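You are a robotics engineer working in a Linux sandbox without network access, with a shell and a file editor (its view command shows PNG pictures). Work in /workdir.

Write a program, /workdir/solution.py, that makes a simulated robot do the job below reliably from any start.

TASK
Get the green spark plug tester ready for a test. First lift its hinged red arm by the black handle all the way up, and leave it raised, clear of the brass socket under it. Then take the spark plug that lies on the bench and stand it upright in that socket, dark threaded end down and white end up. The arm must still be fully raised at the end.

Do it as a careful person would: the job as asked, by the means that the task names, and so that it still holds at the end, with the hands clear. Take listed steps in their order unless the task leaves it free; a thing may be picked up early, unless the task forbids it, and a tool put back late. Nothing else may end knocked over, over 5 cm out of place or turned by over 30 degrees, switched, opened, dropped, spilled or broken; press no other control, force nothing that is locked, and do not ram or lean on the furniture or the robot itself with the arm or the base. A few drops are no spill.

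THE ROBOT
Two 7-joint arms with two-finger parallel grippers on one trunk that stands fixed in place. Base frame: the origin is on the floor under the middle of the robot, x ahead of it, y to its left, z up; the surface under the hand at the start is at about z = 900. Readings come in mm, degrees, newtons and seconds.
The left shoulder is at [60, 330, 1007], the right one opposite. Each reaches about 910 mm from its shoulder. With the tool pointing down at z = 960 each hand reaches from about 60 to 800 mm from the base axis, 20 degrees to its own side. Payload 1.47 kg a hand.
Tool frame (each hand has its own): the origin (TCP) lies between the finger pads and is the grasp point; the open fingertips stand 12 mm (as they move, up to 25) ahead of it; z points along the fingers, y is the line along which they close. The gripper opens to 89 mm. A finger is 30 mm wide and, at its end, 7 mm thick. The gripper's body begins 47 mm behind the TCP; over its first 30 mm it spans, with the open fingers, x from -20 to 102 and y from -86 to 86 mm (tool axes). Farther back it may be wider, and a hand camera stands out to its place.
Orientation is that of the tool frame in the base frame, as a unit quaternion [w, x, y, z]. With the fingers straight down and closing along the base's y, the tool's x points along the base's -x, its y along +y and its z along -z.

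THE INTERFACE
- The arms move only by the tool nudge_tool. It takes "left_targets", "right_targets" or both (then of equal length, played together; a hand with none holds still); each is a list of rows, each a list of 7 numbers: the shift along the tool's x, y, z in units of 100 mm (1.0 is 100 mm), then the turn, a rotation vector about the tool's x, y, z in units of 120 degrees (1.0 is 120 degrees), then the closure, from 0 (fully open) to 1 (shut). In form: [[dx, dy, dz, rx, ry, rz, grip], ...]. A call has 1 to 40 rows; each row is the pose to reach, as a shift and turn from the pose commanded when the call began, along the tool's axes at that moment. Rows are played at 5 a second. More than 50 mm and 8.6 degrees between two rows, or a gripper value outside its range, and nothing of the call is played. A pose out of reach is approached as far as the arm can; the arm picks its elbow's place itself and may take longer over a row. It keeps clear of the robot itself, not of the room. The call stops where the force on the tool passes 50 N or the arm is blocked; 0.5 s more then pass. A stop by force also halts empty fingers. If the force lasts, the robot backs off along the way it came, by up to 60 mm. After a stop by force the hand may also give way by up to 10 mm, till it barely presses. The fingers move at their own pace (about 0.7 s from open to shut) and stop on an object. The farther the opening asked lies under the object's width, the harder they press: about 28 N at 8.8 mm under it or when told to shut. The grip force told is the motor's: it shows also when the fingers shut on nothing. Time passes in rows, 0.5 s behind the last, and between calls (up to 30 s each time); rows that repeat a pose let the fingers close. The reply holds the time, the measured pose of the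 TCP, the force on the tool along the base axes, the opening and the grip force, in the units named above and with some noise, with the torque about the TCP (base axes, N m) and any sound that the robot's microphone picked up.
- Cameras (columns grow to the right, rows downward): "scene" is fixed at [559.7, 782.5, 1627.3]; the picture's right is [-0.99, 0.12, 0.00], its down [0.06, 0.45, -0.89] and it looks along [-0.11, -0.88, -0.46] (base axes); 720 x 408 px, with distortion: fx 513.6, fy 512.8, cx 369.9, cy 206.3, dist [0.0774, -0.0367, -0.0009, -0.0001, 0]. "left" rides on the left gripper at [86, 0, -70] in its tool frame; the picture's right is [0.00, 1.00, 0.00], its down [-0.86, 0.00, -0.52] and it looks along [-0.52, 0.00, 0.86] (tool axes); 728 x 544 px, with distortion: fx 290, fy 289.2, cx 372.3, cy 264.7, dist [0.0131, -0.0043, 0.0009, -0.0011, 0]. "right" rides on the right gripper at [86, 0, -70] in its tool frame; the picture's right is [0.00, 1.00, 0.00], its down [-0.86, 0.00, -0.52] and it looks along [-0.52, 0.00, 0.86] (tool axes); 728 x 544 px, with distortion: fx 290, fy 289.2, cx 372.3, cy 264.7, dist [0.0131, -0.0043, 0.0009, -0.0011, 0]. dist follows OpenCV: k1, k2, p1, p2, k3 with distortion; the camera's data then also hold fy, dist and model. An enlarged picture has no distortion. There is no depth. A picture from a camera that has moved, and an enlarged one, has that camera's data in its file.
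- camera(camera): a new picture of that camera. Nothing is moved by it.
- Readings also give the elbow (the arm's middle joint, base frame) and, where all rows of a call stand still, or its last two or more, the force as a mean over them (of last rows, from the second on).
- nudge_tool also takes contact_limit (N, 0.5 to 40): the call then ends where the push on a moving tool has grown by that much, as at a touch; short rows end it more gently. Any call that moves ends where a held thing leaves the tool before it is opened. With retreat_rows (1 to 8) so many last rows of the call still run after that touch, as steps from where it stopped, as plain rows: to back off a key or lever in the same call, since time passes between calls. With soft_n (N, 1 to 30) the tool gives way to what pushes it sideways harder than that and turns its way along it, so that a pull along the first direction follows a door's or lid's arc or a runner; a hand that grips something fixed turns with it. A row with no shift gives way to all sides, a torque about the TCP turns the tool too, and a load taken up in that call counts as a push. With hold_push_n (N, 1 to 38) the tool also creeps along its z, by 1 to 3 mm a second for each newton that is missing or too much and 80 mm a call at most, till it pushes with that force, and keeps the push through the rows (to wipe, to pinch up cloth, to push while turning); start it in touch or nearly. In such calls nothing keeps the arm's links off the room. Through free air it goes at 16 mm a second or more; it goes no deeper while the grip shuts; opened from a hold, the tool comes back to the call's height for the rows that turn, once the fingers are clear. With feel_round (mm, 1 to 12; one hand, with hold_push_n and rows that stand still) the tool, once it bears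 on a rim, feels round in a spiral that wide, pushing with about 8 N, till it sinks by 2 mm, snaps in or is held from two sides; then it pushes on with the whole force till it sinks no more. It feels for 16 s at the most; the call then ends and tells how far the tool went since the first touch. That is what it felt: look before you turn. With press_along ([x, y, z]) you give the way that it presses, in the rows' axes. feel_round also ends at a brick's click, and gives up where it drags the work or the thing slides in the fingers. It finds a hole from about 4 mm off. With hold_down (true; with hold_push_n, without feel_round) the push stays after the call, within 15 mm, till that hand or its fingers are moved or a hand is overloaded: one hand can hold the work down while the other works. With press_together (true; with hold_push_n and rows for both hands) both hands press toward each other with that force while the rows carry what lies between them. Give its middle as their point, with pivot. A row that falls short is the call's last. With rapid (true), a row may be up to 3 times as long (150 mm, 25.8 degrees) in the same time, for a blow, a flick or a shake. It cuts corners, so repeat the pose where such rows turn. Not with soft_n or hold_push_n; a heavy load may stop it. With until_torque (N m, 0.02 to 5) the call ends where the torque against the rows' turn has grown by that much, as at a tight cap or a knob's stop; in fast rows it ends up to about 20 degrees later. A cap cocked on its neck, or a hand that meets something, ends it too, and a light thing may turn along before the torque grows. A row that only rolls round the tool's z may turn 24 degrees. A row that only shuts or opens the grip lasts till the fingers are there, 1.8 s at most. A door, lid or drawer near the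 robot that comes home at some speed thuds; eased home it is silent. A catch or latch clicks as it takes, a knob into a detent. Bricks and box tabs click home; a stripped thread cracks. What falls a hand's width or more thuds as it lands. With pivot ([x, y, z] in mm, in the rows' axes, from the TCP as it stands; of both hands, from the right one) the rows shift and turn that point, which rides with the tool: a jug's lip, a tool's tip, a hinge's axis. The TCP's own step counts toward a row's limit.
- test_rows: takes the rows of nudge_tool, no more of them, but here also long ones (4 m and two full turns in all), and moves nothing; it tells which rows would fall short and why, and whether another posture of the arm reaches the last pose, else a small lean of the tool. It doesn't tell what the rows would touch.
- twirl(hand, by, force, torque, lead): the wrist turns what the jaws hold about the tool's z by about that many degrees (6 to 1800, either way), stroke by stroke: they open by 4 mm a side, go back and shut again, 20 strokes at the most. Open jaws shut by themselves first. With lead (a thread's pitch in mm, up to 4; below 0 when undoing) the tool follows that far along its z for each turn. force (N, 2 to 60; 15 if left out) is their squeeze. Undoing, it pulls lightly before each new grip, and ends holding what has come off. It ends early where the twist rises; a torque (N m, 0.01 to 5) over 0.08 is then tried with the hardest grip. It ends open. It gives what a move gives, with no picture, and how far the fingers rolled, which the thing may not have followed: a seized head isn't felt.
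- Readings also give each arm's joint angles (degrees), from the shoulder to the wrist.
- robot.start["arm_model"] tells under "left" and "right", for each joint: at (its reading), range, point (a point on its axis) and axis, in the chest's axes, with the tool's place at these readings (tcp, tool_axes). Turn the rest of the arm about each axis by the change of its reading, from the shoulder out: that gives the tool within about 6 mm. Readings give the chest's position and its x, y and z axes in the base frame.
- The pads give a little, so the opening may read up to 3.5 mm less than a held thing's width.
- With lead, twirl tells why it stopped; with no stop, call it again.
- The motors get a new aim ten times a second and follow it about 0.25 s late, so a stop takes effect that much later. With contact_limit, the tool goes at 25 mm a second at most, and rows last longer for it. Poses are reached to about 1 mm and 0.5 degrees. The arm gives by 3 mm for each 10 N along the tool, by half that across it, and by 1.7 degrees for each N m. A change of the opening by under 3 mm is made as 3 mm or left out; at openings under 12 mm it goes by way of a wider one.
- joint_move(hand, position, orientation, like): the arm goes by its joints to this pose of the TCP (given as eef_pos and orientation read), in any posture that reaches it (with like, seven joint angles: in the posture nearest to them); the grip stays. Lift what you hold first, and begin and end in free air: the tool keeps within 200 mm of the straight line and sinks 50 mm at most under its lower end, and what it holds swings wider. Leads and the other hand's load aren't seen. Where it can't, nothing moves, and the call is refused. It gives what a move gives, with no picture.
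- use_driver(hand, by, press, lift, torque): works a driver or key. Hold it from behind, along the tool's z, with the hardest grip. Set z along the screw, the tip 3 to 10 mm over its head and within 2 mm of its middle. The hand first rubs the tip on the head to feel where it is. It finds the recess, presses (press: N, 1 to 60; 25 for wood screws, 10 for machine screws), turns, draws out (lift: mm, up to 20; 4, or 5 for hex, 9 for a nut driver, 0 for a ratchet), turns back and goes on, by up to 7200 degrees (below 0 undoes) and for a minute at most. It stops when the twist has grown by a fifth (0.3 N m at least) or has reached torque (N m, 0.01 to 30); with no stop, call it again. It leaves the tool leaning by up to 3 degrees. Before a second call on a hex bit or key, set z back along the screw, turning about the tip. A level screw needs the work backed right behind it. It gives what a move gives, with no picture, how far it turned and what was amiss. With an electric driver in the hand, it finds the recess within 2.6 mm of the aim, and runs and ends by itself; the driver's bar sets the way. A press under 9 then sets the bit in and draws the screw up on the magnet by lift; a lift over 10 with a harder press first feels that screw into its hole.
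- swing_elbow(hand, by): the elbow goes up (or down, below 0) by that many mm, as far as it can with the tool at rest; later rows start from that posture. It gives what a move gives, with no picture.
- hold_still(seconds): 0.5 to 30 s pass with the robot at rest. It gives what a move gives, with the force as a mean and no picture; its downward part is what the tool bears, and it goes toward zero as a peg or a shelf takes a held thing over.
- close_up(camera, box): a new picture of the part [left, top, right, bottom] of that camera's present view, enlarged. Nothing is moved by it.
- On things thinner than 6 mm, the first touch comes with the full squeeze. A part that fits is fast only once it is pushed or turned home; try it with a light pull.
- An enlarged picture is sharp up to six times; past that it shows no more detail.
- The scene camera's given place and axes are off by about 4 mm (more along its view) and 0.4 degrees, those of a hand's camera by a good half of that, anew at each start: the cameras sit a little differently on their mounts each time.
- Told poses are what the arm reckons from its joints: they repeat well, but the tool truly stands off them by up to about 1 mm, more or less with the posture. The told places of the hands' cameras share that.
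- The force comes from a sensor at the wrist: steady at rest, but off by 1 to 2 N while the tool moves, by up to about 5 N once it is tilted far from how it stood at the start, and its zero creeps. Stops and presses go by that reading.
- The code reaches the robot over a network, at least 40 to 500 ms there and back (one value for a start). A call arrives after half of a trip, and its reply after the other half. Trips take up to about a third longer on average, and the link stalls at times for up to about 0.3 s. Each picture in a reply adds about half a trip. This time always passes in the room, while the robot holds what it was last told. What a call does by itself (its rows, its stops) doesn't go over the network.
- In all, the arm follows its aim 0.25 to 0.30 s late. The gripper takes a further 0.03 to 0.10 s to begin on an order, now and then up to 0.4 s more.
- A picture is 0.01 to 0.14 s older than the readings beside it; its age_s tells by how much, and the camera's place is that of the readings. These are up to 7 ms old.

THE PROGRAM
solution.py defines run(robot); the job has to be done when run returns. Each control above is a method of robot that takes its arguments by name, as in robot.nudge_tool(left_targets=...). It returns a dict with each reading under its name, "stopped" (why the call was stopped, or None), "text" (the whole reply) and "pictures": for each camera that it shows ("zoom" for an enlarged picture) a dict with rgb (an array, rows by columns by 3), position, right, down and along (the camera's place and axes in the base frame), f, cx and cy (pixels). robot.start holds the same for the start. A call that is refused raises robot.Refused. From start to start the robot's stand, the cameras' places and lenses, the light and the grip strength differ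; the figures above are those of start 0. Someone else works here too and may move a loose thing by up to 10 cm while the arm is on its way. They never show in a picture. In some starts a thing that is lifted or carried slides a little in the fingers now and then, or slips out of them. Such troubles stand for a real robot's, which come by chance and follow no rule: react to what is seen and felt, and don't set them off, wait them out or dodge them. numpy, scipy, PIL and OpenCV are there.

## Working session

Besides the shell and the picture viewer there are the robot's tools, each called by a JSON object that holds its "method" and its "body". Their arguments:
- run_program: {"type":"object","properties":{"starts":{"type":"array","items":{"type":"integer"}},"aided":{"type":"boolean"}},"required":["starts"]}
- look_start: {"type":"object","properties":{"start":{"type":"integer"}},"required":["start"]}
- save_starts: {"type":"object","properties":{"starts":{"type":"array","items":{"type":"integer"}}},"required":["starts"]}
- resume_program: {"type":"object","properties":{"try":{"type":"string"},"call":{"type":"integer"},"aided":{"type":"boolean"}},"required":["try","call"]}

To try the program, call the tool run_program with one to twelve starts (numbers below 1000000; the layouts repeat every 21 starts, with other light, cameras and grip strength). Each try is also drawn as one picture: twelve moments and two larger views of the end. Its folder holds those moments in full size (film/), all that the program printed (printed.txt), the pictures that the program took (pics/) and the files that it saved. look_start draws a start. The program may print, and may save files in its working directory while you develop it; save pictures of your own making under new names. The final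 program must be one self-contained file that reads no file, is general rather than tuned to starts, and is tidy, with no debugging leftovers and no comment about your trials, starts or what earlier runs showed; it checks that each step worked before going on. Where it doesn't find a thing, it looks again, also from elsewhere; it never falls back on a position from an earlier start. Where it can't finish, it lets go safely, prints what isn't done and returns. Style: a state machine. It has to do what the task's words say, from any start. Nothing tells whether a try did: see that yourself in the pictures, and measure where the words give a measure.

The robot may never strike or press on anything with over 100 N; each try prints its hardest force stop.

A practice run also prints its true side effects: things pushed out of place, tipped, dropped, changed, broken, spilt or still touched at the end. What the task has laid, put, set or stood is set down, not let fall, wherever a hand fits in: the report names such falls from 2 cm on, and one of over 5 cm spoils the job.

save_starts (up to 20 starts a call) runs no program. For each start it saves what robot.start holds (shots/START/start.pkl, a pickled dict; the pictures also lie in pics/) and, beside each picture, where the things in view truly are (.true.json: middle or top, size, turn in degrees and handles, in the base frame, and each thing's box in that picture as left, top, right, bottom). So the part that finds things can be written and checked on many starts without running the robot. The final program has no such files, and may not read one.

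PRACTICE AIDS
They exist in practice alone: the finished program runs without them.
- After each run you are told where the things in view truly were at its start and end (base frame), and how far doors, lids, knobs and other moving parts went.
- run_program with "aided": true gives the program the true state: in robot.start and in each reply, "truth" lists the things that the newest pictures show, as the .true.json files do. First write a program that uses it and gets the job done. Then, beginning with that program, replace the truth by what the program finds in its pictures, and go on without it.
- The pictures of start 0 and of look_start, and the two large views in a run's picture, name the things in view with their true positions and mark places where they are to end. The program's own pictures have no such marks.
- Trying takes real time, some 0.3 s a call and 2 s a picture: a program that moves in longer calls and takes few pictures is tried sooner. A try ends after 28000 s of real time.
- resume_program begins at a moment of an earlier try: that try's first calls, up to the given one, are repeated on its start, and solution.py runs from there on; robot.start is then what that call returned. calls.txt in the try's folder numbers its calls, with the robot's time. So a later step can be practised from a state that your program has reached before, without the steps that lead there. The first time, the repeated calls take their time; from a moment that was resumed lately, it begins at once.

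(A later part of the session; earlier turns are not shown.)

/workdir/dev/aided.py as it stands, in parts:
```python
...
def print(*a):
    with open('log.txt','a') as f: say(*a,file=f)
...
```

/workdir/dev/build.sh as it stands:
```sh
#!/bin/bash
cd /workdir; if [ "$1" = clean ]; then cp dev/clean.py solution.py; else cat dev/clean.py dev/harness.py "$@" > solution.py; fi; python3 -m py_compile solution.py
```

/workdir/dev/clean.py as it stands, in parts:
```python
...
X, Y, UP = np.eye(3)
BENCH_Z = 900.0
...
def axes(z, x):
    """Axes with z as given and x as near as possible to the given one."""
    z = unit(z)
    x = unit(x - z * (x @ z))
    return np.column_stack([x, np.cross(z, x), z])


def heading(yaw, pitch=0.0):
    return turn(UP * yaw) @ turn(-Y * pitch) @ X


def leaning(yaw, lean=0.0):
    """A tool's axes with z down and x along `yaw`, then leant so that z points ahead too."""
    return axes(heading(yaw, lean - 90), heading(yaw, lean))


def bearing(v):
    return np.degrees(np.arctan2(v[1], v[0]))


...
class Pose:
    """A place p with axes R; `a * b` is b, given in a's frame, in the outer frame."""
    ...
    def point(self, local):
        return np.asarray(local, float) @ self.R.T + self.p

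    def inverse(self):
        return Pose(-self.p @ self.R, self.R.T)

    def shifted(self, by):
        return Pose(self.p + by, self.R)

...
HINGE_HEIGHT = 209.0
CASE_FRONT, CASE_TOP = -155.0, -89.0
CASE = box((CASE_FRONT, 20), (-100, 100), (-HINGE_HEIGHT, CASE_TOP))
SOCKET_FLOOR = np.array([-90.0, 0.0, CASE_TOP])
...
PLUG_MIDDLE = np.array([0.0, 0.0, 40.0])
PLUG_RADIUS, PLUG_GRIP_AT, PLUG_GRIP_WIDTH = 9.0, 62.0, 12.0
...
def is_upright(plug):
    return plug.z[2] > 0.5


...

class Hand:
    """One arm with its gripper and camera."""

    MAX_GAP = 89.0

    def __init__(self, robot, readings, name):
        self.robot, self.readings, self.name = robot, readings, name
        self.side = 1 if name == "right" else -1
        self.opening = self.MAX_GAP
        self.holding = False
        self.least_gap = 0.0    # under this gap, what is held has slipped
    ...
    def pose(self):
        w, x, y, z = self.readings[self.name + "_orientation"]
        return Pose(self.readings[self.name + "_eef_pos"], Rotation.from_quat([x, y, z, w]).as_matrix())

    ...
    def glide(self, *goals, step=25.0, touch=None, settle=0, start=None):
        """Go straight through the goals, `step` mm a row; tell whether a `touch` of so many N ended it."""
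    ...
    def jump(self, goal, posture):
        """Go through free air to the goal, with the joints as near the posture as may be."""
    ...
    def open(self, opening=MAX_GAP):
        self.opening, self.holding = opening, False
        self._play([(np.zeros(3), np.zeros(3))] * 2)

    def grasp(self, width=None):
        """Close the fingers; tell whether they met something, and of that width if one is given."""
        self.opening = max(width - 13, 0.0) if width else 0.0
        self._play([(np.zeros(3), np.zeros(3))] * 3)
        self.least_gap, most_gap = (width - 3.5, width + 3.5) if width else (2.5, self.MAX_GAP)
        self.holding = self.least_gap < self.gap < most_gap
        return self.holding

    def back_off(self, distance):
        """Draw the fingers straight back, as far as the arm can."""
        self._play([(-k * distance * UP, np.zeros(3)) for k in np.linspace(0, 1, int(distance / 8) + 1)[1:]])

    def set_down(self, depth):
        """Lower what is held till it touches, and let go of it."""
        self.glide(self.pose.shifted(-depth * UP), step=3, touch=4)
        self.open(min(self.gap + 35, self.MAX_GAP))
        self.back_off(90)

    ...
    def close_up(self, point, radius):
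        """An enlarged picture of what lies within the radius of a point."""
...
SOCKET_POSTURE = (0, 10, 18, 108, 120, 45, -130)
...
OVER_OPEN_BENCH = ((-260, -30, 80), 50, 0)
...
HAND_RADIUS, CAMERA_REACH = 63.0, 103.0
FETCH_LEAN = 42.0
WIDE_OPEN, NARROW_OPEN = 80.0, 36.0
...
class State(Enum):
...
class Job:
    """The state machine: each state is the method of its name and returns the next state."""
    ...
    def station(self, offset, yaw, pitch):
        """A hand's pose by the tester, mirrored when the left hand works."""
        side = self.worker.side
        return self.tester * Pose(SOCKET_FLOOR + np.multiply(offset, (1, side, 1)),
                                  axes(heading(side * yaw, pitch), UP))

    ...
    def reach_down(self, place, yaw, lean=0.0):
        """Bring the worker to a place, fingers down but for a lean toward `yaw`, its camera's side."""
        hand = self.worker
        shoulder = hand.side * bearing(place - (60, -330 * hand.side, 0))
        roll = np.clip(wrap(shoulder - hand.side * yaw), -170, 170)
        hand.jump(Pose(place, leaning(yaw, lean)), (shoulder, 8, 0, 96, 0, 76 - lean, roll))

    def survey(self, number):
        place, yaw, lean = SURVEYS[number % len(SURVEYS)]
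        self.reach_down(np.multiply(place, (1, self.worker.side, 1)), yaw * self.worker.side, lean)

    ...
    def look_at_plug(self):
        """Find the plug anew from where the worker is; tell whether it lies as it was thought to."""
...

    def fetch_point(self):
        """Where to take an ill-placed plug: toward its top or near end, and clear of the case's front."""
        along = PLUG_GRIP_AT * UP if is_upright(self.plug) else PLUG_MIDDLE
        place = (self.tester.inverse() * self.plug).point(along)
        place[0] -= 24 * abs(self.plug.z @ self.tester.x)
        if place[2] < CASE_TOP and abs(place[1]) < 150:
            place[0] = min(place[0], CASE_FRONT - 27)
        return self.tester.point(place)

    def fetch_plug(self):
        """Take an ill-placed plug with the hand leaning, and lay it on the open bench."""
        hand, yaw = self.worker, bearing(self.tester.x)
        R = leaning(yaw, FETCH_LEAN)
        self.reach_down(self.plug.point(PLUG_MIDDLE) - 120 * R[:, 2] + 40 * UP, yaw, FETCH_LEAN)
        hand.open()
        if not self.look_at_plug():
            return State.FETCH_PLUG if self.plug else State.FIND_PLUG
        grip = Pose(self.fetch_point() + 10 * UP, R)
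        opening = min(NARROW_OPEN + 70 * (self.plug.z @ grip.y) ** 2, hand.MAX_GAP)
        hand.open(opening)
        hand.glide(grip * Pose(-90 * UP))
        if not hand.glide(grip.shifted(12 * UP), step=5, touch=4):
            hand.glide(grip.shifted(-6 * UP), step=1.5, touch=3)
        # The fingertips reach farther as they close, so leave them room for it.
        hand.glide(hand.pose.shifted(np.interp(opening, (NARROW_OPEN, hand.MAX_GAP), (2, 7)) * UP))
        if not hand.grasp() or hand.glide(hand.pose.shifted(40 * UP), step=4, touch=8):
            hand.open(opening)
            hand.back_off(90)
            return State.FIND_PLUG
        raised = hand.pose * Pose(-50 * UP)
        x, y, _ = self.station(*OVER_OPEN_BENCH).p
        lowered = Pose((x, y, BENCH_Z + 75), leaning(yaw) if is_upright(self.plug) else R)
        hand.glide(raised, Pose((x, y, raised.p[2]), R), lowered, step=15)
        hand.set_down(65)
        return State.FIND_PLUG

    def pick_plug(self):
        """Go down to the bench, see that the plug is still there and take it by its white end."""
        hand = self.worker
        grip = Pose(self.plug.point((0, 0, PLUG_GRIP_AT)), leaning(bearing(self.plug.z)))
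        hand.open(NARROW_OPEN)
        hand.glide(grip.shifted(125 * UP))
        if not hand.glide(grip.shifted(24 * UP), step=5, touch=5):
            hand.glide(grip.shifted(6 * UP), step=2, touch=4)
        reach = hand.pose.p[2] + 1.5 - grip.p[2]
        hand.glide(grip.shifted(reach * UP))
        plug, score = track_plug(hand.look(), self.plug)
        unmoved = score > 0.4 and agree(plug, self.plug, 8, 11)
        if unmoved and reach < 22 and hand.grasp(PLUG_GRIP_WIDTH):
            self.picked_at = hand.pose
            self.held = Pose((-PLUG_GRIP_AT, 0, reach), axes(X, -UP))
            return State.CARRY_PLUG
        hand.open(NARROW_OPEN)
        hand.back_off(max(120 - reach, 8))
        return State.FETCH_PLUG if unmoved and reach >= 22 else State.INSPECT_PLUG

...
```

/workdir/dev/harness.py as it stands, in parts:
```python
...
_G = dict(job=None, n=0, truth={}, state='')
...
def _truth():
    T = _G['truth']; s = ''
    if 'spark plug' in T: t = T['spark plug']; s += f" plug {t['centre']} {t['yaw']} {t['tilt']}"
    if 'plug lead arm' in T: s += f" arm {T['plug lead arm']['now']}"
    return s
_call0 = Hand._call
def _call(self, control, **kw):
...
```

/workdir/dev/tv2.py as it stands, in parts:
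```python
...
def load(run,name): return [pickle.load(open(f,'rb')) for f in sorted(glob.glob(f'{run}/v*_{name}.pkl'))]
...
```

View /tmp/a.png

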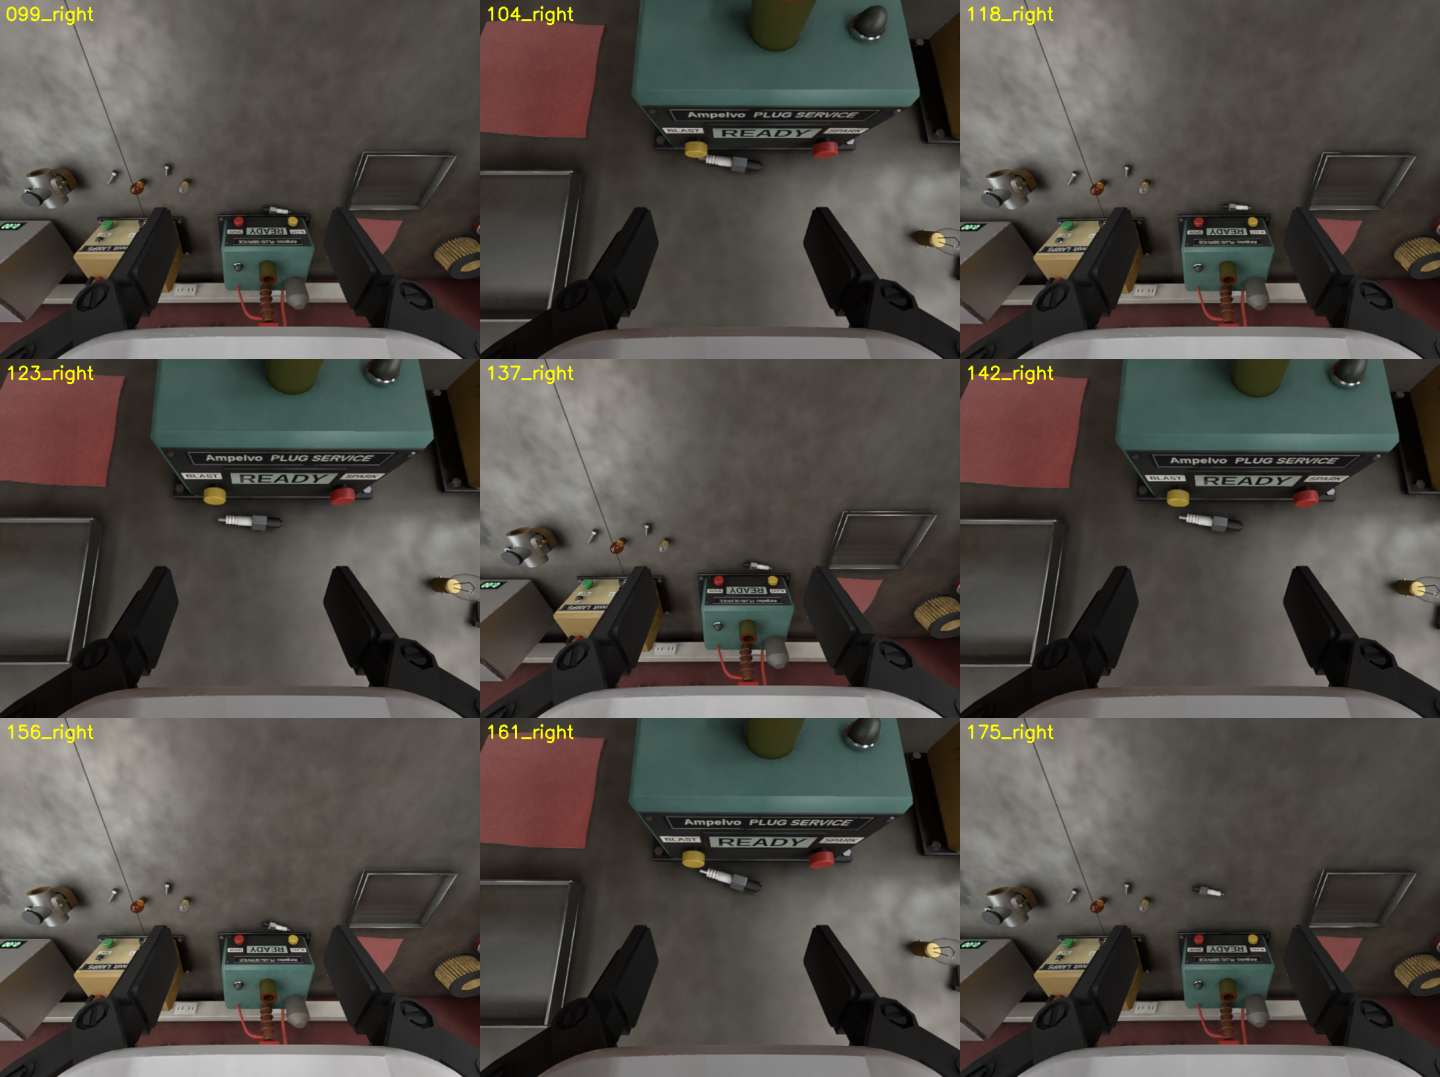

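```bash
cd /workdir && ls shots/0/ shots/0/pics 2>/dev/null | head -20; python3 - <<'E'
import json,glob
f=glob.glob('shots/0/**/*right*.true.json',recursive=True)+glob.glob('shots/0/**/*scene*.true.json',recursive=True)
for g in f:
    d=json.load(open(g))
    items=d if isinstance(d,list) else d.get('things',d)
    for t in items:
        if 'button' in t['name'] or 'tester' in t['name'] or 'plug' in t['name']: print(t)
    print()
E
```

```text
shots/0/:
pics
start.pkl

shots/0/pics:
000_left.json
000_left.png
000_left.true.json
000_right.json
000_right.png
000_right.true.json
000_scene.json
000_scene.png
000_scene.true.json
{'name': 'plug lead arm', 'centre': [742.0, 0.0, 1108.0], 'handles': [[662.0, 0.0, 1109.0]], 'moves': 'turns', 'axis': [0.0, 1.0, 0.0], 'pivot': [810.0, 0.0, 1109.0], 'now': -0.0, 'shut_open': [0.0, 95.0], 'box': [422, 392, 457, 447]}
{'name': 'spark plug', 'centre': [350.0, 40.0, 909.0], 'size': [21.0, 18.0, 80.0], 'yaw': 0.0, 'tilt': 90, 'foot_top_z': [895.0, 923.0], 'box': [441, 177, 487, 189]}
{'name': 'plug tester socket', 'top': [720.0, 0.0, 1020.0], 'size': [26.0, 26.0], 'yaw': -90.0}

{'name': 'plug lead arm', 'centre': [742.0, 0.0, 1108.0], 'handles': [[662.0, 0.0, 1109.0]], 'moves': 'turns', 'axis': [0.0, 1.0, 0.0], 'pivot': [810.0, 0.0, 1109.0], 'now': -0.0, 'shut_open': [0.0, 95.0], 'box': [169, 260, 266, 285]}
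{'name': 'spark plug', 'centre': [350.0, 40.0, 909.0], 'size': [21.0, 18.0, 80.0], 'yaw': 0.0, 'tilt': 90, 'foot_top_z': [895.0, 923.0], 'box': [427, 339, 440, 371]}
{'name': 'plug tester socket', 'top': [720.0, 0.0, 1020.0], 'size': [26.0, 26.0], 'yaw': -90.0}
```

```bash
cd /workdir && python3 - <<'E'
import re
s=open('dev/harness.py').read()
s=s.replace("""    return s
_call0""","""    for k, t in T.items():
        if 'button' in k and abs(t.get('now', 0)) > 0.05: s += f" {k}={t.get('now')}"
    return s
_call0""",1)
open('dev/harness.py','w').write(s)
E
dev/build.sh
```

```text
(no output)
```

{"method": "run_program", "body": {"starts": [105], "aided": true}}

```text
start 105: the program ran to its end; ended at 115 s after 54 calls; force stops 0; side effects: none; picture: runs/021_start105/film.png
truly, at the start (base frame, mm): plug lead arm middle [742.0, 0.0, 1108.0], turned to -0.0 degrees (shut 0.0, open 95.0); spark plug middle [350.0, 40.0, 909.0], turned 0.0 degrees; plug tester socket top [720.0, 0.0, 1020.0], turned -90.0 degrees
truly, at the end (base frame, mm): plug lead arm middle [815.0, 0.0, 1177.0], turned to 95.0 degrees (shut 0.0, open 95.0); spark plug middle [719.0, 0.0, 1060.0], turned 16.0 degrees; plug tester socket top [720.0, 0.0, 1020.0], turned -90.0 degrees; spark test button middle [647.0, -70.0, 945.0], slid to -0.0 (shut 0.0, open 5.0); tail bulb middle [550.0, -200.0, 925.0], turned 0.0 degrees; bulb tester dial middle [656.0, -310.0, 955.0], turned to 0.0 degrees (shut 0.0, open 120.0); plug blast button middle [647.0, 70.0, 945.0], slid to -0.0 (shut 0.0, open 5.0); bolt middle [516.0, -241.0, 906.0], turned -16.0 degrees; amber bulb middle [550.0, -310.0, 925.0], turned 0.0 degrees; bulb test button middle [657.0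, -410.0, 945.0], slid to -0.0 (shut 0.0, open 5.0); bolt middle [537.0, -379.0, 906.0], turned -40.0 degrees; spanner middle [973.0, -150.0, 1207.0], turned 180.0 degrees; steel parts tray middle [550.0, 320.0, 910.0], turned -90.0 degrees; spanner middle [973.0, -293.0, 1207.0], turned 180.0 degrees; tank sealer tin middle [823.0, 316.0, 1500.0], turned -83.0 degrees; gummed carburettor middle [540.0, -500.0, 941.0], turned 90.0 degrees
truly, parts that move: plug lead arm turns from 0 (shut) to 95 (open) degrees: -0 at the start, -0 to 95 on the way, 95 at the end; plug blast button slides from 0 (shut) to 5 (open) mm: -0 at the start, -0 to -0 on the way, -0 at the end; spark test button slides from 0 (shut) to 5 (open) mm: -0 at the start, -0 to -0 on the way, -0 at the end; bulb tester dial turns from 0 (shut) to 120 (open) degrees: 0 at the start, 0 to 0 on the way, 0 at the end; bulb test button slides from 0 (shut) to 5 (open) mm: -0 at the start, -0 to -0 on the way, -0 at the end
Done: the arm is fully raised and the spark plug stands in the socket.
normal 114
```

```bash
cd /workdir && cat > dev/resume.py <<'E'

# Practice only: go on from a moment at which the arm is raised and the plug lies somewhere.
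def run(robot):
    start = dict(robot.start); pics = {}
    for n in ('left', 'right'): pics[n] = robot.camera(camera=n)['pictures'][n]
    start['pictures'] = pics
    class R:
        def __getattr__(s, k): return getattr(robot, k)
    r = R(); r.start = start
    _G.update(n=0, truth={}, seq=[])
    job = _G['job'] = Job(r)
    job.tester = Pose((810, 0, 1109)); job.socket = job.tester * Pose(SOCKET_FLOOR)
    job.arm_raised = True; job.angle = 95; job.picked_at = Pose((410, 40, 920), leaning(0))
    job.find_tester = lambda: State.FIND_PLUG
    try: job.run()
    finally: print(' '.join(s.lower().replace('_plug', '') for s in _G['seq']), round(job.worker.readings['clock']))
E
dev/build.sh dev/resume.py
```

```text
(no output)
```

{"method": "resume_program", "body": {"try": "020_start105", "call": 76, "aided": true}}

```text
start 105: the program ran to its end; ended at 373 s after 100 calls; force stops 0; side effects: none; picture: runs/022_start105/film.png
truly, at the start (base frame, mm): plug lead arm middle [742.0, 0.0, 1108.0], turned to -0.0 degrees (shut 0.0, open 95.0); spark plug middle [350.0, 40.0, 909.0], turned 0.0 degrees; plug tester socket top [720.0, 0.0, 1020.0], turned -90.0 degrees
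truly, at the end (base frame, mm): plug lead arm middle [815.0, 0.0, 1177.0], turned to 94.9 degrees (shut 0.0, open 95.0); spark plug middle [720.0, 1.0, 1060.0], turned 28.0 degrees; plug tester socket top [720.0, 0.0, 1020.0], turned -90.0 degrees; spark test button middle [647.0, -70.0, 945.0], slid to -0.0 (shut 0.0, open 5.0); tail bulb middle [550.0, -200.0, 925.0], turned 0.0 degrees; plug blast button middle [647.0, 70.0, 945.0], slid to -0.0 (shut 0.0, open 5.0); bulb tester dial middle [656.0, -310.0, 955.0], turned to 0.0 degrees (shut 0.0, open 120.0); bolt middle [516.0, -241.0, 906.0], turned -16.0 degrees; amber bulb middle [550.0, -310.0, 925.0], turned 0.0 degrees; bulb test button middle [657.0, -410.0, 945.0], slid to -0.0 (shut 0.0, open 5.0); bolt middle [537.0, -379.0, 906.0], turned -40.0 degrees; spanner middle [973.0, -150.0, 1207.0], turned 180.0 degrees; steel parts tray middle [550.0, 320.0, 910.0], turned -90.0 degrees; spanner middle [973.0, -293.0, 1207.0], turned 180.0 degrees; tank sealer tin middle [823.0, 316.0, 1500.0], turned -83.0 degrees; carburettor middle [533.0, 581.0, 941.0], turned -91.0 degrees
truly, parts that move: plug lead arm turns from 0 (shut) to 95 (open) degrees: -0 at the start, -0 to 95 on the way, 94.9 at the end; plug blast button slides from 0 (shut) to 5 (open) mm: -0 at the start, -0 to 2.2 on the way, -0 at the end; spark test button slides from 0 (shut) to 5 (open) mm: -0 at the start, -0 to -0 on the way, -0 at the end; bulb tester dial turns from 0 (shut) to 120 (open) degrees: 0 at the start, 0 to 0 on the way, 0 at the end; bulb test button slides from 0 (shut) to 5 (open) mm: -0 at the start, -0 to -0 on the way, -0 at the end
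FETCH_PLUG: blocked 
RECOVER: slipped 
CARRY_PLUG: slipped 
Done: the arm is fully raised and the spark plug stands in the socket.
find fetch find fetch find fetch recover put_back recover find inspect pick carry recover find inspect pick carry align seat check check_arm 372
```

```bash
cd /workdir && grep -v -E '^\s+(fit|spot|pic)' runs/022_start105/log.txt | cut -c1-230 | head -64
```

```text
FIND_PLUG
 163.2   jump r [370.3, -49.7, 1240.0] F [-0.3, 0.0, 0.0] gap 88.9 [36, -2, 6, 73, 0, 109, -138]  plug [642.0, 32.0, 909.0] 172.0 90 arm 94.9 
FETCH_PLUG
 170.6   jump r [564.9, 35.2, 1038.7] F [-0.8, 0.1, 0.2] gap 88.9 [50, 8, -9, 108, -44, 39, 71]  plug [642.0, 32.0, 909.0] 172.0 90 arm 94.9 
 171.8   rows r [564.9, 34.8, 1038.4] F [-0.5, -0.2, 0.3] gap 88.9 [50, 8, -9, 108, -44, 39, 71]  plug [642.0, 32.0, 909.0] 172.0 90 arm 94.9 
 175.8   rows r [564.9, 34.8, 1038.4] F [-0.5, -0.1, 0.3] gap 88.9 [50, 8, -9, 108, -44, 39, 71]  plug [642.0, 32.0, 909.0] 172.0 90 arm 94.9 
 177.2   rows r [567.9, 27.5, 985.5] F [-0.6, 0.0, 0.2] gap 88.9 [50, 11, -10, 113, -50, 32, 78]  plug [642.0, 32.0, 909.0] 172.0 90 arm 94.9 
 181.4   rows r [626.9, 29.2, 931.2] F [-2.1, 0.7, -0.2] gap 88.9 [46, 24, -12, 105, -50, 24, 78]  plug [642.0, 32.0, 909.0] 172.0 90 arm 94.9 plug blast button=2.2 
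 184.4   rows r [628.4, 28.5, 920.1] F [-0.5, 0.1, 0.9] gap 88.9 [46, 25, -12, 105, -51, 24, 80]  plug [642.0, 32.0, 909.0] 172.0 90 arm 94.9 stopped in row 11 (right hand): the force on the tool changed by as much as was asked; t
 185.6   rows r [628.0, 28.0, 926.6] F [-0.9, 0.4, -1.1] gap 88.9 [46, 24, -12, 105, -50, 24, 79]  plug [642.0, 32.0, 909.0] 172.0 90 arm 94.9 
 188.0   rows r [628.8, 28.3, 930.6] F [-0.6, -0.1, 3.8] gap 39.2 [46, 24, -12, 104, -50, 24, 78]  plug [650.0, 49.0, 909.0] 172.0 96 arm 94.9 
 190.8   rows r [628.5, 28.4, 954.7] F [-1.6, -0.5, -1.3] gap 38.7 [45, 22, -10, 103, -47, 28, 74]  plug [649.0, 48.0, 931.0] 172.0 99 arm 94.9 plug blast button=1.4 stopped in row 10 (right hand): the force on the tool changed by
 192.5   rows r [628.7, 28.9, 955.2] F [-1.6, -1.0, 2.8] gap 88.9 [45, 22, -10, 104, -48, 27, 75]  plug [605.0, 42.0, 909.0] -5.0 90 arm 94.9 plug blast button=1.0 
 195.5   rows r [568.0, 28.5, 1020.0] F [-0.5, -0.1, 0.2] gap 88.4 [48, 9, -8, 110, -46, 36, 73]  plug [605.0, 42.0, 909.0] -5.0 90 arm 94.9 
FIND_PLUG
 200.7   jump r [370.1, -49.4, 1240.6] F [-0.1, 0.1, 0.1] gap 88.4 [41, -1, 2, 72, 0, 110, -138]  plug [605.0, 42.0, 909.0] -5.0 90 arm 94.9 
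FETCH_PLUG
 208.9   jump r [528.3, 43.8, 1038.1] F [-0.5, 0.1, 0.2] gap 88.4 [75, 5, -30, 112, -43, 40, 74]  plug [605.0, 42.0, 909.0] -5.0 90 arm 94.9 
 210.1   rows r [528.2, 43.9, 1038.3] F [-0.4, 0.1, 0.2] gap 88.4 [75, 5, -30, 112, -43, 40, 74]  plug [605.0, 42.0, 909.0] -5.0 90 arm 94.9 
 213.9   rows r [528.2, 43.9, 1038.3] F [-0.4, 0.1, 0.2] gap 88.4 [75, 5, -30, 112, -43, 40, 74]  plug [605.0, 42.0, 909.0] -5.0 90 arm 94.9 
 215.3   rows r [544.1, 37.2, 985.4] F [-0.7, 0.2, 0.2] gap 88.4 [77, 11, -36, 116, -45, 31, 78]  plug [605.0, 42.0, 909.0] -5.0 90 arm 94.9 
 219.5   rows r [604.3, 37.7, 931.6] F [-0.6, 0.2, 0.4] gap 88.4 [68, 25, -34, 109, -38, 21, 73]  plug [605.0, 42.0, 909.0] -5.0 90 arm 94.9 
 222.6   rows r [603.8, 38.4, 919.9] F [-0.5, 0.1, 1.0] gap 88.4 [68, 26, -34, 109, -38, 20, 74]  plug [605.0, 42.0, 909.0] -5.0 90 arm 94.9 stopped in row 11 (right hand): the force on the tool changed by as much as was asked; th
 223.7   rows r [603.6, 37.7, 927.1] F [-0.5, 0.0, 0.1] gap 88.4 [67, 25, -33, 109, -38, 20, 73]  plug [605.0, 42.0, 909.0] -5.0 90 arm 94.9 
 225.5   rows r [603.8, 38.1, 927.8] F [-0.6, 0.1, 2.5] gap 80.3 [68, 25, -34, 109, -38, 20, 73]  plug [605.0, 39.0, 909.0] -6.0 90 arm 94.9 
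 228.2   rows r [604.1, 37.9, 966.8] F [-0.3, 0.4, 0.1] gap 24.4 [67, 21, -32, 107, -36, 25, 69]  plug [604.0, 59.0, 909.0] 2.0 90 arm 94.9 stopped in row 10 (right hand): the held thing left the tool; the commanded pose is now th
 230.0   rows r [604.1, 37.7, 966.9] F [-0.4, 0.2, 0.0] gap 88.9 [67, 21, -32, 107, -36, 25, 69]  plug [604.0, 59.0, 909.0] 2.0 90 arm 94.9 
 233.1   rows r [543.5, 37.8, 1033.5] F [-0.5, 0.0, 0.1] gap 88.9 [74, 7, -31, 112, -42, 37, 72]  plug [604.0, 59.0, 909.0] 2.0 90 arm 94.9 
FIND_PLUG
 238.2   jump r [369.9, -49.7, 1239.7] F [-0.4, 0.3, -0.2] gap 88.9 [63, -2, -20, 73, 0, 109, -137]  plug [604.0, 59.0, 909.0] 2.0 90 arm 94.9 
FETCH_PLUG
 246.1   jump r [526.9, 61.5, 1038.5] F [-0.5, -0.1, 0.2] gap 88.9 [76, 8, -30, 110, -41, 41, 74]  plug [604.0, 59.0, 909.0] 2.0 90 arm 94.9 
 247.4   rows r [527.0, 61.4, 1038.7] F [-0.5, -0.1, 0.2] gap 88.9 [76, 8, -30, 110, -41, 41, 74]  plug [604.0, 59.0, 909.0] 2.0 90 arm 94.9 
 250.8   rows r [527.0, 61.4, 1038.6] F [-0.5, 0.0, 0.2] gap 88.9 [76, 8, -30, 110, -41, 41, 74]  plug [604.0, 59.0, 909.0] 2.0 90 arm 94.9 
 252.2   rows r [544.7, 54.5, 985.8] F [-0.5, 0.0, 0.3] gap 88.9 [73, 13, -31, 112, -43, 32, 77]  plug [604.0, 59.0, 909.0] 2.0 90 arm 94.9 
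 256.4   rows r [604.8, 55.4, 930.7] F [-0.5, 0.0, 0.1] gap 88.9 [65, 26, -29, 106, -38, 22, 74]  plug [604.0, 59.0, 909.0] 2.0 90 arm 94.9 
 259.3   rows r [605.4, 55.1, 920.0] F [-1.0, -0.1, 0.8] gap 88.9 [65, 27, -30, 106, -40, 22, 76]  plug [604.0, 59.0, 909.0] 2.0 90 arm 94.9 stopped in row 11 (right hand): the force on the tool changed by as much as was asked; th
 260.4   rows r [605.2, 55.2, 927.5] F [-0.4, -0.1, 0.1] gap 88.9 [65, 26, -29, 106, -38, 23, 74]  plug [604.0, 59.0, 909.0] 2.0 90 arm 94.9 
 262.2   rows r [605.3, 54.7, 927.5] F [-0.3, -0.2, 0.2] gap 80.1 [65, 26, -29, 106, -39, 23, 74]  plug [605.0, 55.0, 909.0] 1.0 90 arm 94.9 
 265.2   rows r [604.9, 54.6, 967.3] F [-0.5, 0.2, -0.5] gap 80.1 [64, 23, -28, 104, -36, 28, 70]  plug [605.0, 55.0, 949.0] 1.0 90 arm 94.9 
 267.9   rows r [506.2, 5.6, 1004.0] F [-0.6, 0.1, 0.0] gap 14.1 [72, -1, -28, 124, -53, 36, 82]  plug [555.0, -17.0, 909.0] 174.0 90 arm 94.9 stopped in row 10 (right hand): the held thing left the tool; the commanded pose is now
RECOVER
PUT_BACK_PLUG
 270.1   jump r [409.7, 39.9, 1030.3] F [-0.1, 0.0, -0.1] gap 0.0 [50, 6, -4, 100, 0, 74, 46]  plug [555.0, -17.0, 909.0] 173.0 90 arm 94.9 
RECOVER
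 272.3   rows r [410.1, 39.5, 1089.9] F [-0.1, 0.0, 0.0] gap 0.0 [50, 6, -4, 89, 0, 84, 46]  plug [555.0, -17.0, 909.0] 173.0 90 arm 94.9 
FIND_PLUG
 277.0   jump r [369.8, -50.0, 1240.3] F [-0.1, 0.0, -0.2] gap 0.0 [42, -2, 0, 73, 0, 109, -138]  plug [555.0, -17.0, 909.0] 173.0 90 arm 94.9 
 278.8   rows r [369.9, -49.8, 1240.0] F [-0.1, 0.1, -0.2] gap 88.9 [42, -2, 0, 73, 0, 109, -138]  plug [555.0, -17.0, 909.0] 173.0 90 arm 94.9 
INSPECT_PLUG
 288.2   jump r [561.4, 27.6, 1038.9] F [-0.1, 0.0, -0.1] gap 88.9 [37, 30, -2, 64, 1, 86, 131]  plug [555.0, -17.0, 909.0] 173.0 90 arm 94.9 
PICK_PLUG
 291.7   rows r [561.3, 27.6, 1039.0] F [-0.2, 0.0, 0.0] gap 36.3 [37, 30, -2, 64, 1, 86, 131]  plug [555.0, -17.0, 909.0] 173.0 90 arm 94.9 
 293.1   rows r [550.6, -36.8, 1034.2] F [0.1, -0.1, 0.2] gap 36.3 [33, 19, -3, 82, 1, 79, 127]  plug [555.0, -17.0, 909.0] 173.0 90 arm 94.9 
 298.2   rows r [550.9, -36.4, 932.3] F [-0.2, 0.0, 0.1] gap 36.3 [34, 21, -3, 95, 1, 64, 127]  plug [555.0, -17.0, 909.0] 173.0 90 arm 94.9 
 300.5   rows r [551.6, -36.1, 925.0] F [-0.2, 0.1, 0.5] gap 36.3 [34, 22, -3, 96, 1, 63, 127]  plug [555.0, -17.0, 909.0] 173.0 90 arm 94.9 stopped in row 8 (right hand): the force on the tool changed by as much as was asked; the
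 301.5   rows r [550.6, -36.6, 926.5] F [-0.3, 0.0, 0.0] gap 36.3 [34, 21, -3, 96, 1, 63, 127]  plug [555.0, -17.0, 909.0] 173.0 90 arm 94.9 
 303.9   rows r [550.7, -36.6, 926.8] F [-0.2, 0.0, 0.1] gap 12.1 [34, 21, -3, 96, 1, 63, 126]  plug [552.0, -16.0, 909.0] 174.0 90 arm 94.9 
CARRY_PLUG
 306.0   rows r [550.2, -36.4, 1026.5] F [0.0, 0.0, -0.6] gap 12.1 [33, 19, -3, 83, 1, 78, 126]  plug [552.0, -16.0, 1009.0] 174.0 90 arm 94.9 
 308.4   rows r [550.3, -36.6, 1026.9] F [0.0, -0.2, 0.1] gap 0.0 [28, 19, 4, 83, -1, 78, 68]  plug [481.0, 56.0, 911.0] 58.0 100 arm 94.9 stopped in row 9 (right hand): the held thing left the tool; the commanded pose is now the
RECOVER
 310.7   rows r [549.9, -36.6, 1086.5] F [-0.1, 0.0, -0.1] gap 0.0 [28, 20, 4, 71, -1, 89, 69]  plug [483.0, 62.0, 909.0] 64.0 90 arm 94.9 
FIND_PLUG
```

```bash
cd /workdir && cp dev/clean.py dev/clean_v1.py && python3 - <<'E'
s=open('dev/clean.py').read()
s=s.replace('''class Hand:
    """One arm with its gripper and camera."""
''','''def tip_reach(opening):
    """How far the fingertips stand ahead of the TCP."""
    return 25 - 13 * ((opening - 15) / 74) ** 2


class Hand:
    """One arm with its gripper and camera."""
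''')
s=s.replace('''    def back_off(self, distance):
''','''    def gather(self):
        """Grasp with the fingertips staying level: the hand draws back as they reach out."""
        for opening in np.arange(self.opening - 12, 24, -12):
            back, self.opening = tip_reach(opening) - tip_reach(self.opening), float(opening)
            self.glide(self.pose * Pose(-back * UP))
        return self.grasp()

    def back_off(self, distance):
''')
a=s.index('    def fetch_point(self):'); b=s.index('    def pick_plug(self):')
s=s[:a]+'''    def fetch_point(self):
        """Where to take an ill-placed plug: toward its top or near end, and clear of the buttons."""
        along = PLUG_GRIP_AT * UP if is_upright(self.plug) else PLUG_MIDDLE
        place = (self.tester.inverse() * self.plug).point(along)
        place[0] -= 24 * abs(self.plug.z @ self.tester.x)
        if place[2] < CASE_TOP and abs(place[1]) < 150:
            place[0] = min(place[0], BUTTONS_FRONT - 14)
        return self.tester.point(place)

    def fetch_plug(self):
        """Take an ill-placed plug, leaning away from the tester, and lay it on the open bench."""
        hand, ahead, middle = self.worker, self.tester.x, self.plug.point(PLUG_MIDDLE)
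        on_bench = middle[2] < BENCH_Z + 2 * PLUG_RADIUS
        yaw, lean = (bearing(-ahead), -SLIGHT_LEAN) if on_bench else (bearing(ahead), FAR_LEAN)
        R = leaning(yaw, lean)
        self.reach_down(middle - 120 * R[:, 2] + 40 * UP, yaw, lean)
        hand.open()
        if not self.look_at_plug():
            return State.FETCH_PLUG if self.plug else State.FIND_PLUG
        opening = min(NARROW_OPEN + 70 * (self.plug.z @ R[:, 1]) ** 2, hand.MAX_GAP)
        grip = Pose(self.fetch_point() + 10 * UP, R) * Pose((12 - tip_reach(opening)) * UP)
        hand.open(opening)
        hand.glide(grip * Pose(-115 * UP))
        if not hand.glide(grip * Pose(-10 * UP), step=5, touch=4):
            hand.glide(grip * Pose(10 * UP), step=1.5, touch=3)
        hand.glide(hand.pose * Pose(-1.5 * UP))
        if not hand.gather() or hand.glide(hand.pose.shifted(3 * UP - 20 * ahead),
                                           hand.pose.shifted(40 * UP - 25 * ahead), step=4, touch=8):
            hand.open(opening)
            hand.back_off(90)
            return State.FIND_PLUG
        raised = hand.pose * Pose(-50 * UP)
        x, y, _ = self.station(*OVER_OPEN_BENCH).p
        lowered = Pose((x, y, BENCH_Z + 75), leaning(yaw) if is_upright(self.plug) else R)
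        hand.glide(raised, Pose((x, y, raised.p[2]), R), lowered, step=15)
        hand.set_down(65)
        return State.FIND_PLUG

'''+s[b:]
s=s.replace('FETCH_LEAN = 42.0','SLIGHT_LEAN, FAR_LEAN = 12.0, 42.0')
s=s.replace('CASE_FRONT, CASE_TOP = -155.0, -89.0','BUTTONS_FRONT, CASE_FRONT, CASE_TOP = -169.0, -155.0, -89.0')
open('dev/clean.py','w').write(s)
E
dev/build.sh dev/resume.py
```

```text
(no output)
```

{"method": "resume_program", "body": {"try": "020_start105", "call": 76, "aided": true}}

```text
start 105: the program ran to its end; ended at 511 s after 199 calls; force stops 0; side effects: none; picture: runs/023_start105/film.png
truly, at the start (base frame, mm): plug lead arm middle [742.0, 0.0, 1108.0], turned to -0.0 degrees (shut 0.0, open 95.0); spark plug middle [350.0, 40.0, 909.0], turned 0.0 degrees; plug tester socket top [720.0, 0.0, 1020.0], turned -90.0 degrees
truly, at the end (base frame, mm): plug lead arm middle [815.0, 0.0, 1177.0], turned to 94.9 degrees (shut 0.0, open 95.0); spark plug middle [644.0, 38.0, 909.0], turned 170.0 degrees; plug tester socket top [720.0, 0.0, 1020.0], turned -90.0 degrees; plug blast button middle [647.0, 70.0, 945.0], slid to -0.0 (shut 0.0, open 5.0); spark test button middle [647.0, -70.0, 945.0], slid to -0.0 (shut 0.0, open 5.0); tail bulb middle [550.0, -200.0, 925.0], turned 0.0 degrees; steel parts tray middle [550.0, 320.0, 910.0], turned -90.0 degrees; bolt middle [516.0, -241.0, 906.0], turned -16.0 degrees; red bench rag middle [772.0, 313.0, 901.0], its own corners [[679.0, 224.0, 901.0], [856.0, 219.0, 902.0], [863.0, 396.0, 901.0], [686.0, 402.0, 901.0]], 100% lying open; bulb tester dial middle [656.0, -310.0, 955.0], turned to 0.0 degrees (shut 0.0, open 120.0); amber bulb middle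 [550.0, -310.0, 925.0], turned 0.0 degrees; tank sealer tin middle [823.0, 316.0, 1500.0], turned -83.0 degrees; spanner middle [973.0, -150.0, 1207.0], turned 180.0 degrees
truly, parts that move: plug lead arm turns from 0 (shut) to 95 (open) degrees: -0 at the start, -0 to 94.9 on the way, 94.9 at the end; spark test button slides from 0 (shut) to 5 (open) mm: -0 at the start, -0 to -0 on the way, -0 at the end; plug blast button slides from 0 (shut) to 5 (open) mm: -0 at the start, -0 to -0 on the way, -0 at the end; bulb tester dial turns from 0 (shut) to 120 (open) degrees: 0 at the start, 0 to 0 on the way, 0 at the end; bulb test button slides from 0 (shut) to 5 (open) mm: -0 at the start, -0 to -0 on the way, -0 at the end
Not done: the spark plug isn't known to stand in the socket.
find fetch find fetch find fetch find fetch find fetch find fetch find fetch find fetch find fetch find fetch give_up 511
```

```bash
cd /workdir && grep -v -E '^\s+(fit|spot|pic)' runs/023_start105/log.txt | sed 's/ arm 9[0-9.]*//' | cut -c1-190 | head -44
```

```text
FIND_PLUG
 163.2   jump r [370.3, -49.7, 1240.0] F [-0.2, -0.1, 0.0] gap 88.9 [36, -2, 6, 73, 0, 109, -138]  plug [642.0, 32.0, 909.0] 172.0 90 
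FETCH_PLUG
 168.0   jump r [620.8, 34.2, 1065.9] F [-0.4, 0.4, -0.3] gap 88.9 [33, 35, 5, 55, -10, 81, -143]  plug [642.0, 32.0, 909.0] 172.0 90 
 169.2   rows r [620.9, 34.1, 1066.2] F [-0.4, 0.1, 0.0] gap 88.9 [33, 35, 4, 56, -10, 80, -143]  plug [642.0, 32.0, 909.0] 172.0 90 
 173.1   rows r [620.9, 34.1, 1066.1] F [-0.4, 0.0, -0.1] gap 88.9 [33, 35, 4, 56, -10, 80, -143]  plug [642.0, 32.0, 909.0] 172.0 90 
 174.4   rows r [602.9, 35.8, 1032.1] F [-0.2, 0.1, 0.1] gap 88.9 [33, 29, 5, 71, -10, 71, -140]  plug [642.0, 32.0, 909.0] 172.0 90 
 179.9   rows r [625.1, 34.7, 929.9] F [-0.9, -0.1, 0.7] gap 88.9 [31, 35, 5, 78, -12, 58, -140]  plug [642.0, 32.0, 909.0] 172.0 90 stopped in row 22 (right hand): the force on the tool cha
 181.0   rows r [624.0, 34.5, 930.9] F [-0.3, 0.2, 0.1] gap 88.9 [31, 35, 5, 78, -12, 59, -140]  plug [642.0, 32.0, 909.0] 172.0 90 
 182.6   rows r [623.8, 35.5, 935.1] F [-0.3, 0.0, 0.0] gap 76.8 [31, 34, 5, 77, -12, 59, -140]  plug [642.0, 32.0, 909.0] 172.0 90 
 183.6   rows r [622.4, 34.9, 938.2] F [-0.2, 0.0, -0.1] gap 64.9 [31, 34, 5, 78, -12, 60, -140]  plug [642.0, 32.0, 909.0] 172.0 90 
 185.2   rows r [622.5, 34.7, 940.2] F [-0.3, 0.0, -0.1] gap 52.8 [31, 34, 5, 77, -12, 60, -140]  plug [642.0, 32.0, 909.0] 172.0 90 
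 186.8   rows r [622.4, 34.7, 942.4] F [-0.2, 0.0, 0.0] gap 40.7 [31, 34, 6, 77, -12, 60, -140]  plug [642.0, 32.0, 909.0] 172.0 90 
 188.3   rows r [622.5, 34.6, 943.3] F [-0.3, 0.1, -0.1] gap 28.8 [31, 34, 6, 77, -12, 60, -140]  plug [642.0, 32.0, 909.0] 172.0 90 
 190.2   rows r [621.7, 34.2, 943.4] F [-0.3, 0.3, -0.1] gap 0.0 [31, 34, 6, 77, -12, 60, -140]  plug [642.0, 32.0, 909.0] 172.0 90 
 192.4   rows r [621.7, 34.2, 943.4] F [-0.3, 0.2, -0.2] gap 88.9 [31, 34, 6, 77, -12, 60, -140]  plug [642.0, 32.0, 909.0] 172.0 90 
 195.4   rows r [602.4, 35.0, 1031.7] F [-0.3, 0.1, 0.1] gap 88.9 [32, 29, 7, 70, -11, 72, -140]  plug [642.0, 32.0, 909.0] 172.0 90 
FIND_PLUG
 197.3   jump r [369.5, -49.8, 1240.0] F [0.1, -0.1, -0.1] gap 88.9 [36, -2, 6, 73, 0, 109, -138]  plug [642.0, 32.0, 909.0] 172.0 90 
FETCH_PLUG
 202.2   jump r [620.6, 33.6, 1065.6] F [-0.2, 0.1, 0.0] gap 88.9 [33, 35, 4, 56, -10, 81, -143]  plug [642.0, 32.0, 909.0] 172.0 90 
 203.4   rows r [620.5, 34.4, 1066.1] F [-0.3, 0.1, 0.0] gap 88.9 [33, 34, 4, 56, -10, 80, -143]  plug [642.0, 32.0, 909.0] 172.0 90 
 207.7   rows r [620.5, 34.4, 1066.1] F [-0.3, 0.2, 0.0] gap 88.9 [33, 34, 4, 56, -10, 80, -143]  plug [642.0, 32.0, 909.0] 172.0 90 
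 208.9   rows r [602.4, 34.8, 1031.7] F [-0.2, 0.1, 0.1] gap 88.9 [33, 28, 5, 71, -10, 71, -140]  plug [642.0, 32.0, 909.0] 172.0 90 
 214.2   rows r [624.9, 35.4, 929.7] F [-1.9, -1.0, 1.7] gap 88.9 [31, 35, 5, 78, -12, 58, -140]  plug [642.0, 32.0, 909.0] 172.0 90 
 215.7   rows r [624.7, 35.3, 929.6] F [-1.1, -0.6, 1.1] gap 88.9 [31, 35, 5, 78, -12, 58, -140]  plug [642.0, 32.0, 909.0] 172.0 90 stopped in row 3 (right hand): the force on the tool chan
 216.7   rows r [624.8, 35.2, 930.9] F [-0.2, 0.2, 0.1] gap 88.9 [31, 35, 5, 78, -12, 58, -140]  plug [642.0, 32.0, 909.0] 172.0 90 
 217.7   rows r [623.8, 35.8, 935.2] F [-0.2, 0.0, 0.2] gap 76.8 [31, 34, 5, 78, -12, 59, -140]  plug [642.0, 32.0, 909.0] 172.0 90 
 219.3   rows r [623.2, 35.1, 937.9] F [-0.2, 0.2, 0.1] gap 64.9 [31, 34, 5, 78, -12, 59, -140]  plug [642.0, 32.0, 909.0] 172.0 90 
 220.9   rows r [623.1, 35.0, 939.7] F [-0.1, 0.1, -0.1] gap 52.8 [31, 34, 5, 78, -12, 59, -140]  plug [642.0, 32.0, 909.0] 172.0 90 
 222.5   rows r [622.4, 35.8, 941.8] F [-0.2, 0.1, -0.2] gap 40.7 [31, 34, 5, 77, -12, 60, -140]  plug [643.0, 33.0, 909.0] 172.0 90 
 224.2   rows r [622.2, 35.8, 943.4] F [-0.3, 0.1, -0.2] gap 28.8 [31, 34, 6, 77, -12, 60, -140]  plug [643.0, 33.0, 909.0] 172.0 90 
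 225.8   rows r [622.2, 35.8, 943.3] F [-0.2, 0.1, -0.2] gap 0.0 [31, 34, 6, 77, -12, 60, -140]  plug [643.0, 33.0, 909.0] 172.0 90 
 227.6   rows r [622.2, 35.8, 943.3] F [-0.3, 0.1, -0.2] gap 88.9 [31, 34, 6, 77, -12, 60, -140]  plug [643.0, 33.0, 909.0] 172.0 90 
 230.7   rows r [603.4, 35.9, 1031.6] F [-0.2, 0.2, -0.1] gap 88.9 [32, 29, 7, 70, -11, 72, -140]  plug [643.0, 33.0, 909.0] 172.0 90 
FIND_PLUG
 232.8   jump r [369.6, -49.6, 1240.2] F [0.0, 0.0, 0.1] gap 88.9 [38, -2, 4, 73, 0, 109, -138]  plug [643.0, 33.0, 909.0] 172.0 90 
FETCH_PLUG
 238.0   jump r [621.0, 35.5, 1066.6] F [-0.2, 0.6, -0.1] gap 88.9 [31, 35, 8, 54, -12, 81, -142]  plug [643.0, 33.0, 909.0] 172.0 90 
 239.2   rows r [621.2, 35.3, 1066.8] F [-0.2, 0.1, 0.1] gap 88.9 [31, 35, 8, 55, -12, 81, -142]  plug [643.0, 33.0, 909.0] 172.0 90 
 243.5   rows r [621.2, 35.3, 1066.8] F [-0.4, 0.0, 0.0] gap 88.9 [31, 35, 8, 55, -12, 81, -142]  plug [643.0, 33.0, 909.0] 172.0 90 
 244.7   rows r [602.5, 35.8, 1031.4] F [-0.4, 0.1, 0.0] gap 88.9 [31, 29, 8, 71, -12, 71, -139]  plug [643.0, 33.0, 909.0] 172.0 90 
 250.0   rows r [625.1, 36.4, 930.0] F [-0.7, -0.3, 2.6] gap 88.9 [29, 35, 8, 78, -14, 59, -138]  plug [643.0, 33.0, 909.0] 172.0 90 
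 251.6   rows r [625.1, 36.1, 929.7] F [-0.9, -0.5, 0.9] gap 88.9 [29, 35, 8, 78, -14, 58, -138]  plug [643.0, 33.0, 909.0] 172.0 90 stopped in row 4 (right hand): the force on the tool chan
```

```bash
cd /workdir && cat > dev/probe.py <<'E'

def run(robot):
    start = dict(robot.start); pics = {}
    for n in ('left', 'right'): pics[n] = robot.camera(camera=n)['pictures'][n]
    start['pictures'] = pics
    class R:
        def __getattr__(s, k): return getattr(robot, k)
    r = R(); r.start = start
    _G.update(n=0, truth={}, seq=[])
    job = _G['job'] = Job(r)
    job.tester = Pose((810, 0, 1109)); job.socket = job.tester * Pose(SOCKET_FLOOR)
    job.survey(0); hand = job.worker
    job.watcher.jump(Pose((560, 260, 1010), axes(heading(-70, -12), UP)), SOCKET_POSTURE)
    Rr = leaning(180, -12)
    for y in (35, 32, 29):
        grip = Pose((627, y, 919), Rr)
        job.reach_down(grip.p - 120 * Rr[:, 2], 180, -12)
        hand.open()
        if not hand.glide(grip * Pose(-20 * UP), step=5, touch=4):
            hand.glide(grip * Pose(10 * UP), step=1.5, touch=4)
        print(y, hand.pose.p, hand.force, hand.readings['right_wrist_torque'])
        hand.close_up(np.array([642, 32, 909.]), 70); job.watcher.close_up(np.array([635, 32, 975.]), 110)
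        hand.back_off(110)
E
dev/build.sh dev/probe.py
```

```text
(no output)
```

{"method": "resume_program", "body": {"try": "020_start105", "call": 76, "aided": true}}

```text
start 105: the program ran to its end; ended at 209 s after 25 calls; force stops 0; side effects: none; picture: runs/024_start105/film.png
truly, at the start (base frame, mm): plug lead arm middle [742.0, 0.0, 1108.0], turned to -0.0 degrees (shut 0.0, open 95.0); spark plug middle [350.0, 40.0, 909.0], turned 0.0 degrees; plug tester socket top [720.0, 0.0, 1020.0], turned -90.0 degrees
truly, at the end (base frame, mm): plug lead arm middle [815.0, 0.0, 1177.0], turned to 94.9 degrees (shut 0.0, open 95.0); spark plug middle [642.0, 32.0, 909.0], turned 172.0 degrees; plug tester socket top [720.0, 0.0, 1020.0], turned -90.0 degrees; plug blast button middle [647.0, 70.0, 945.0], slid to -0.0 (shut 0.0, open 5.0); steel parts tray middle [550.0, 320.0, 910.0], turned -90.0 degrees; spark test button middle [647.0, -70.0, 945.0], slid to -0.0 (shut 0.0, open 5.0); red bench rag middle [772.0, 313.0, 901.0], its own corners [[679.0, 224.0, 901.0], [856.0, 219.0, 902.0], [863.0, 396.0, 901.0], [686.0, 402.0, 901.0]], 100% lying open; tail bulb middle [550.0, -200.0, 925.0], turned 0.0 degrees; bolt middle [516.0, -241.0, 906.0], turned -16.0 degrees; bulb tester dial middle [656.0, -310.0, 955.0], turned to 0.0 degrees (shut 0.0, open 120.0); amber bulb middle [550.0, -310.0, 925.0], turned 0.0 degrees; bolt middle [537.0, -379.0, 906.0], turned -40.0 degrees; air filter middle [805.0, 610.0, 930.0], turned -75.0 degrees; spanner middle [973.0, -150.0, 1207.0], turned 180.0 degrees
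truly, parts that move: plug lead arm turns from 0 (shut) to 95 (open) degrees: -0 at the start, -0 to 94.9 on the way, 94.9 at the end; spark test button slides from 0 (shut) to 5 (open) mm: -0 at the start, -0 to -0 on the way, -0 at the end; plug blast button slides from 0 (shut) to 5 (open) mm: -0 at the start, -0 to -0 on the way, -0 at the end; bulb tester dial turns from 0 (shut) to 120 (open) degrees: 0 at the start, 0 to 0 on the way, 0 at the end; bulb test button slides from 0 (shut) to 5 (open) mm: -0 at the start, -0 to -0 on the way, -0 at the end
35 [624.2  35.  929.9] [-1.3 -0.6  1. ] [0.03, -0.18, -0.06]
32 [624.9  32.6 929.7] [-0.6 -0.3  0.6] [0.02, -0.08, -0.02]
29 [625.3  28.9 929.6] [-0.5 -0.1  0.3] [0.01, -0.07, -0.02]
```

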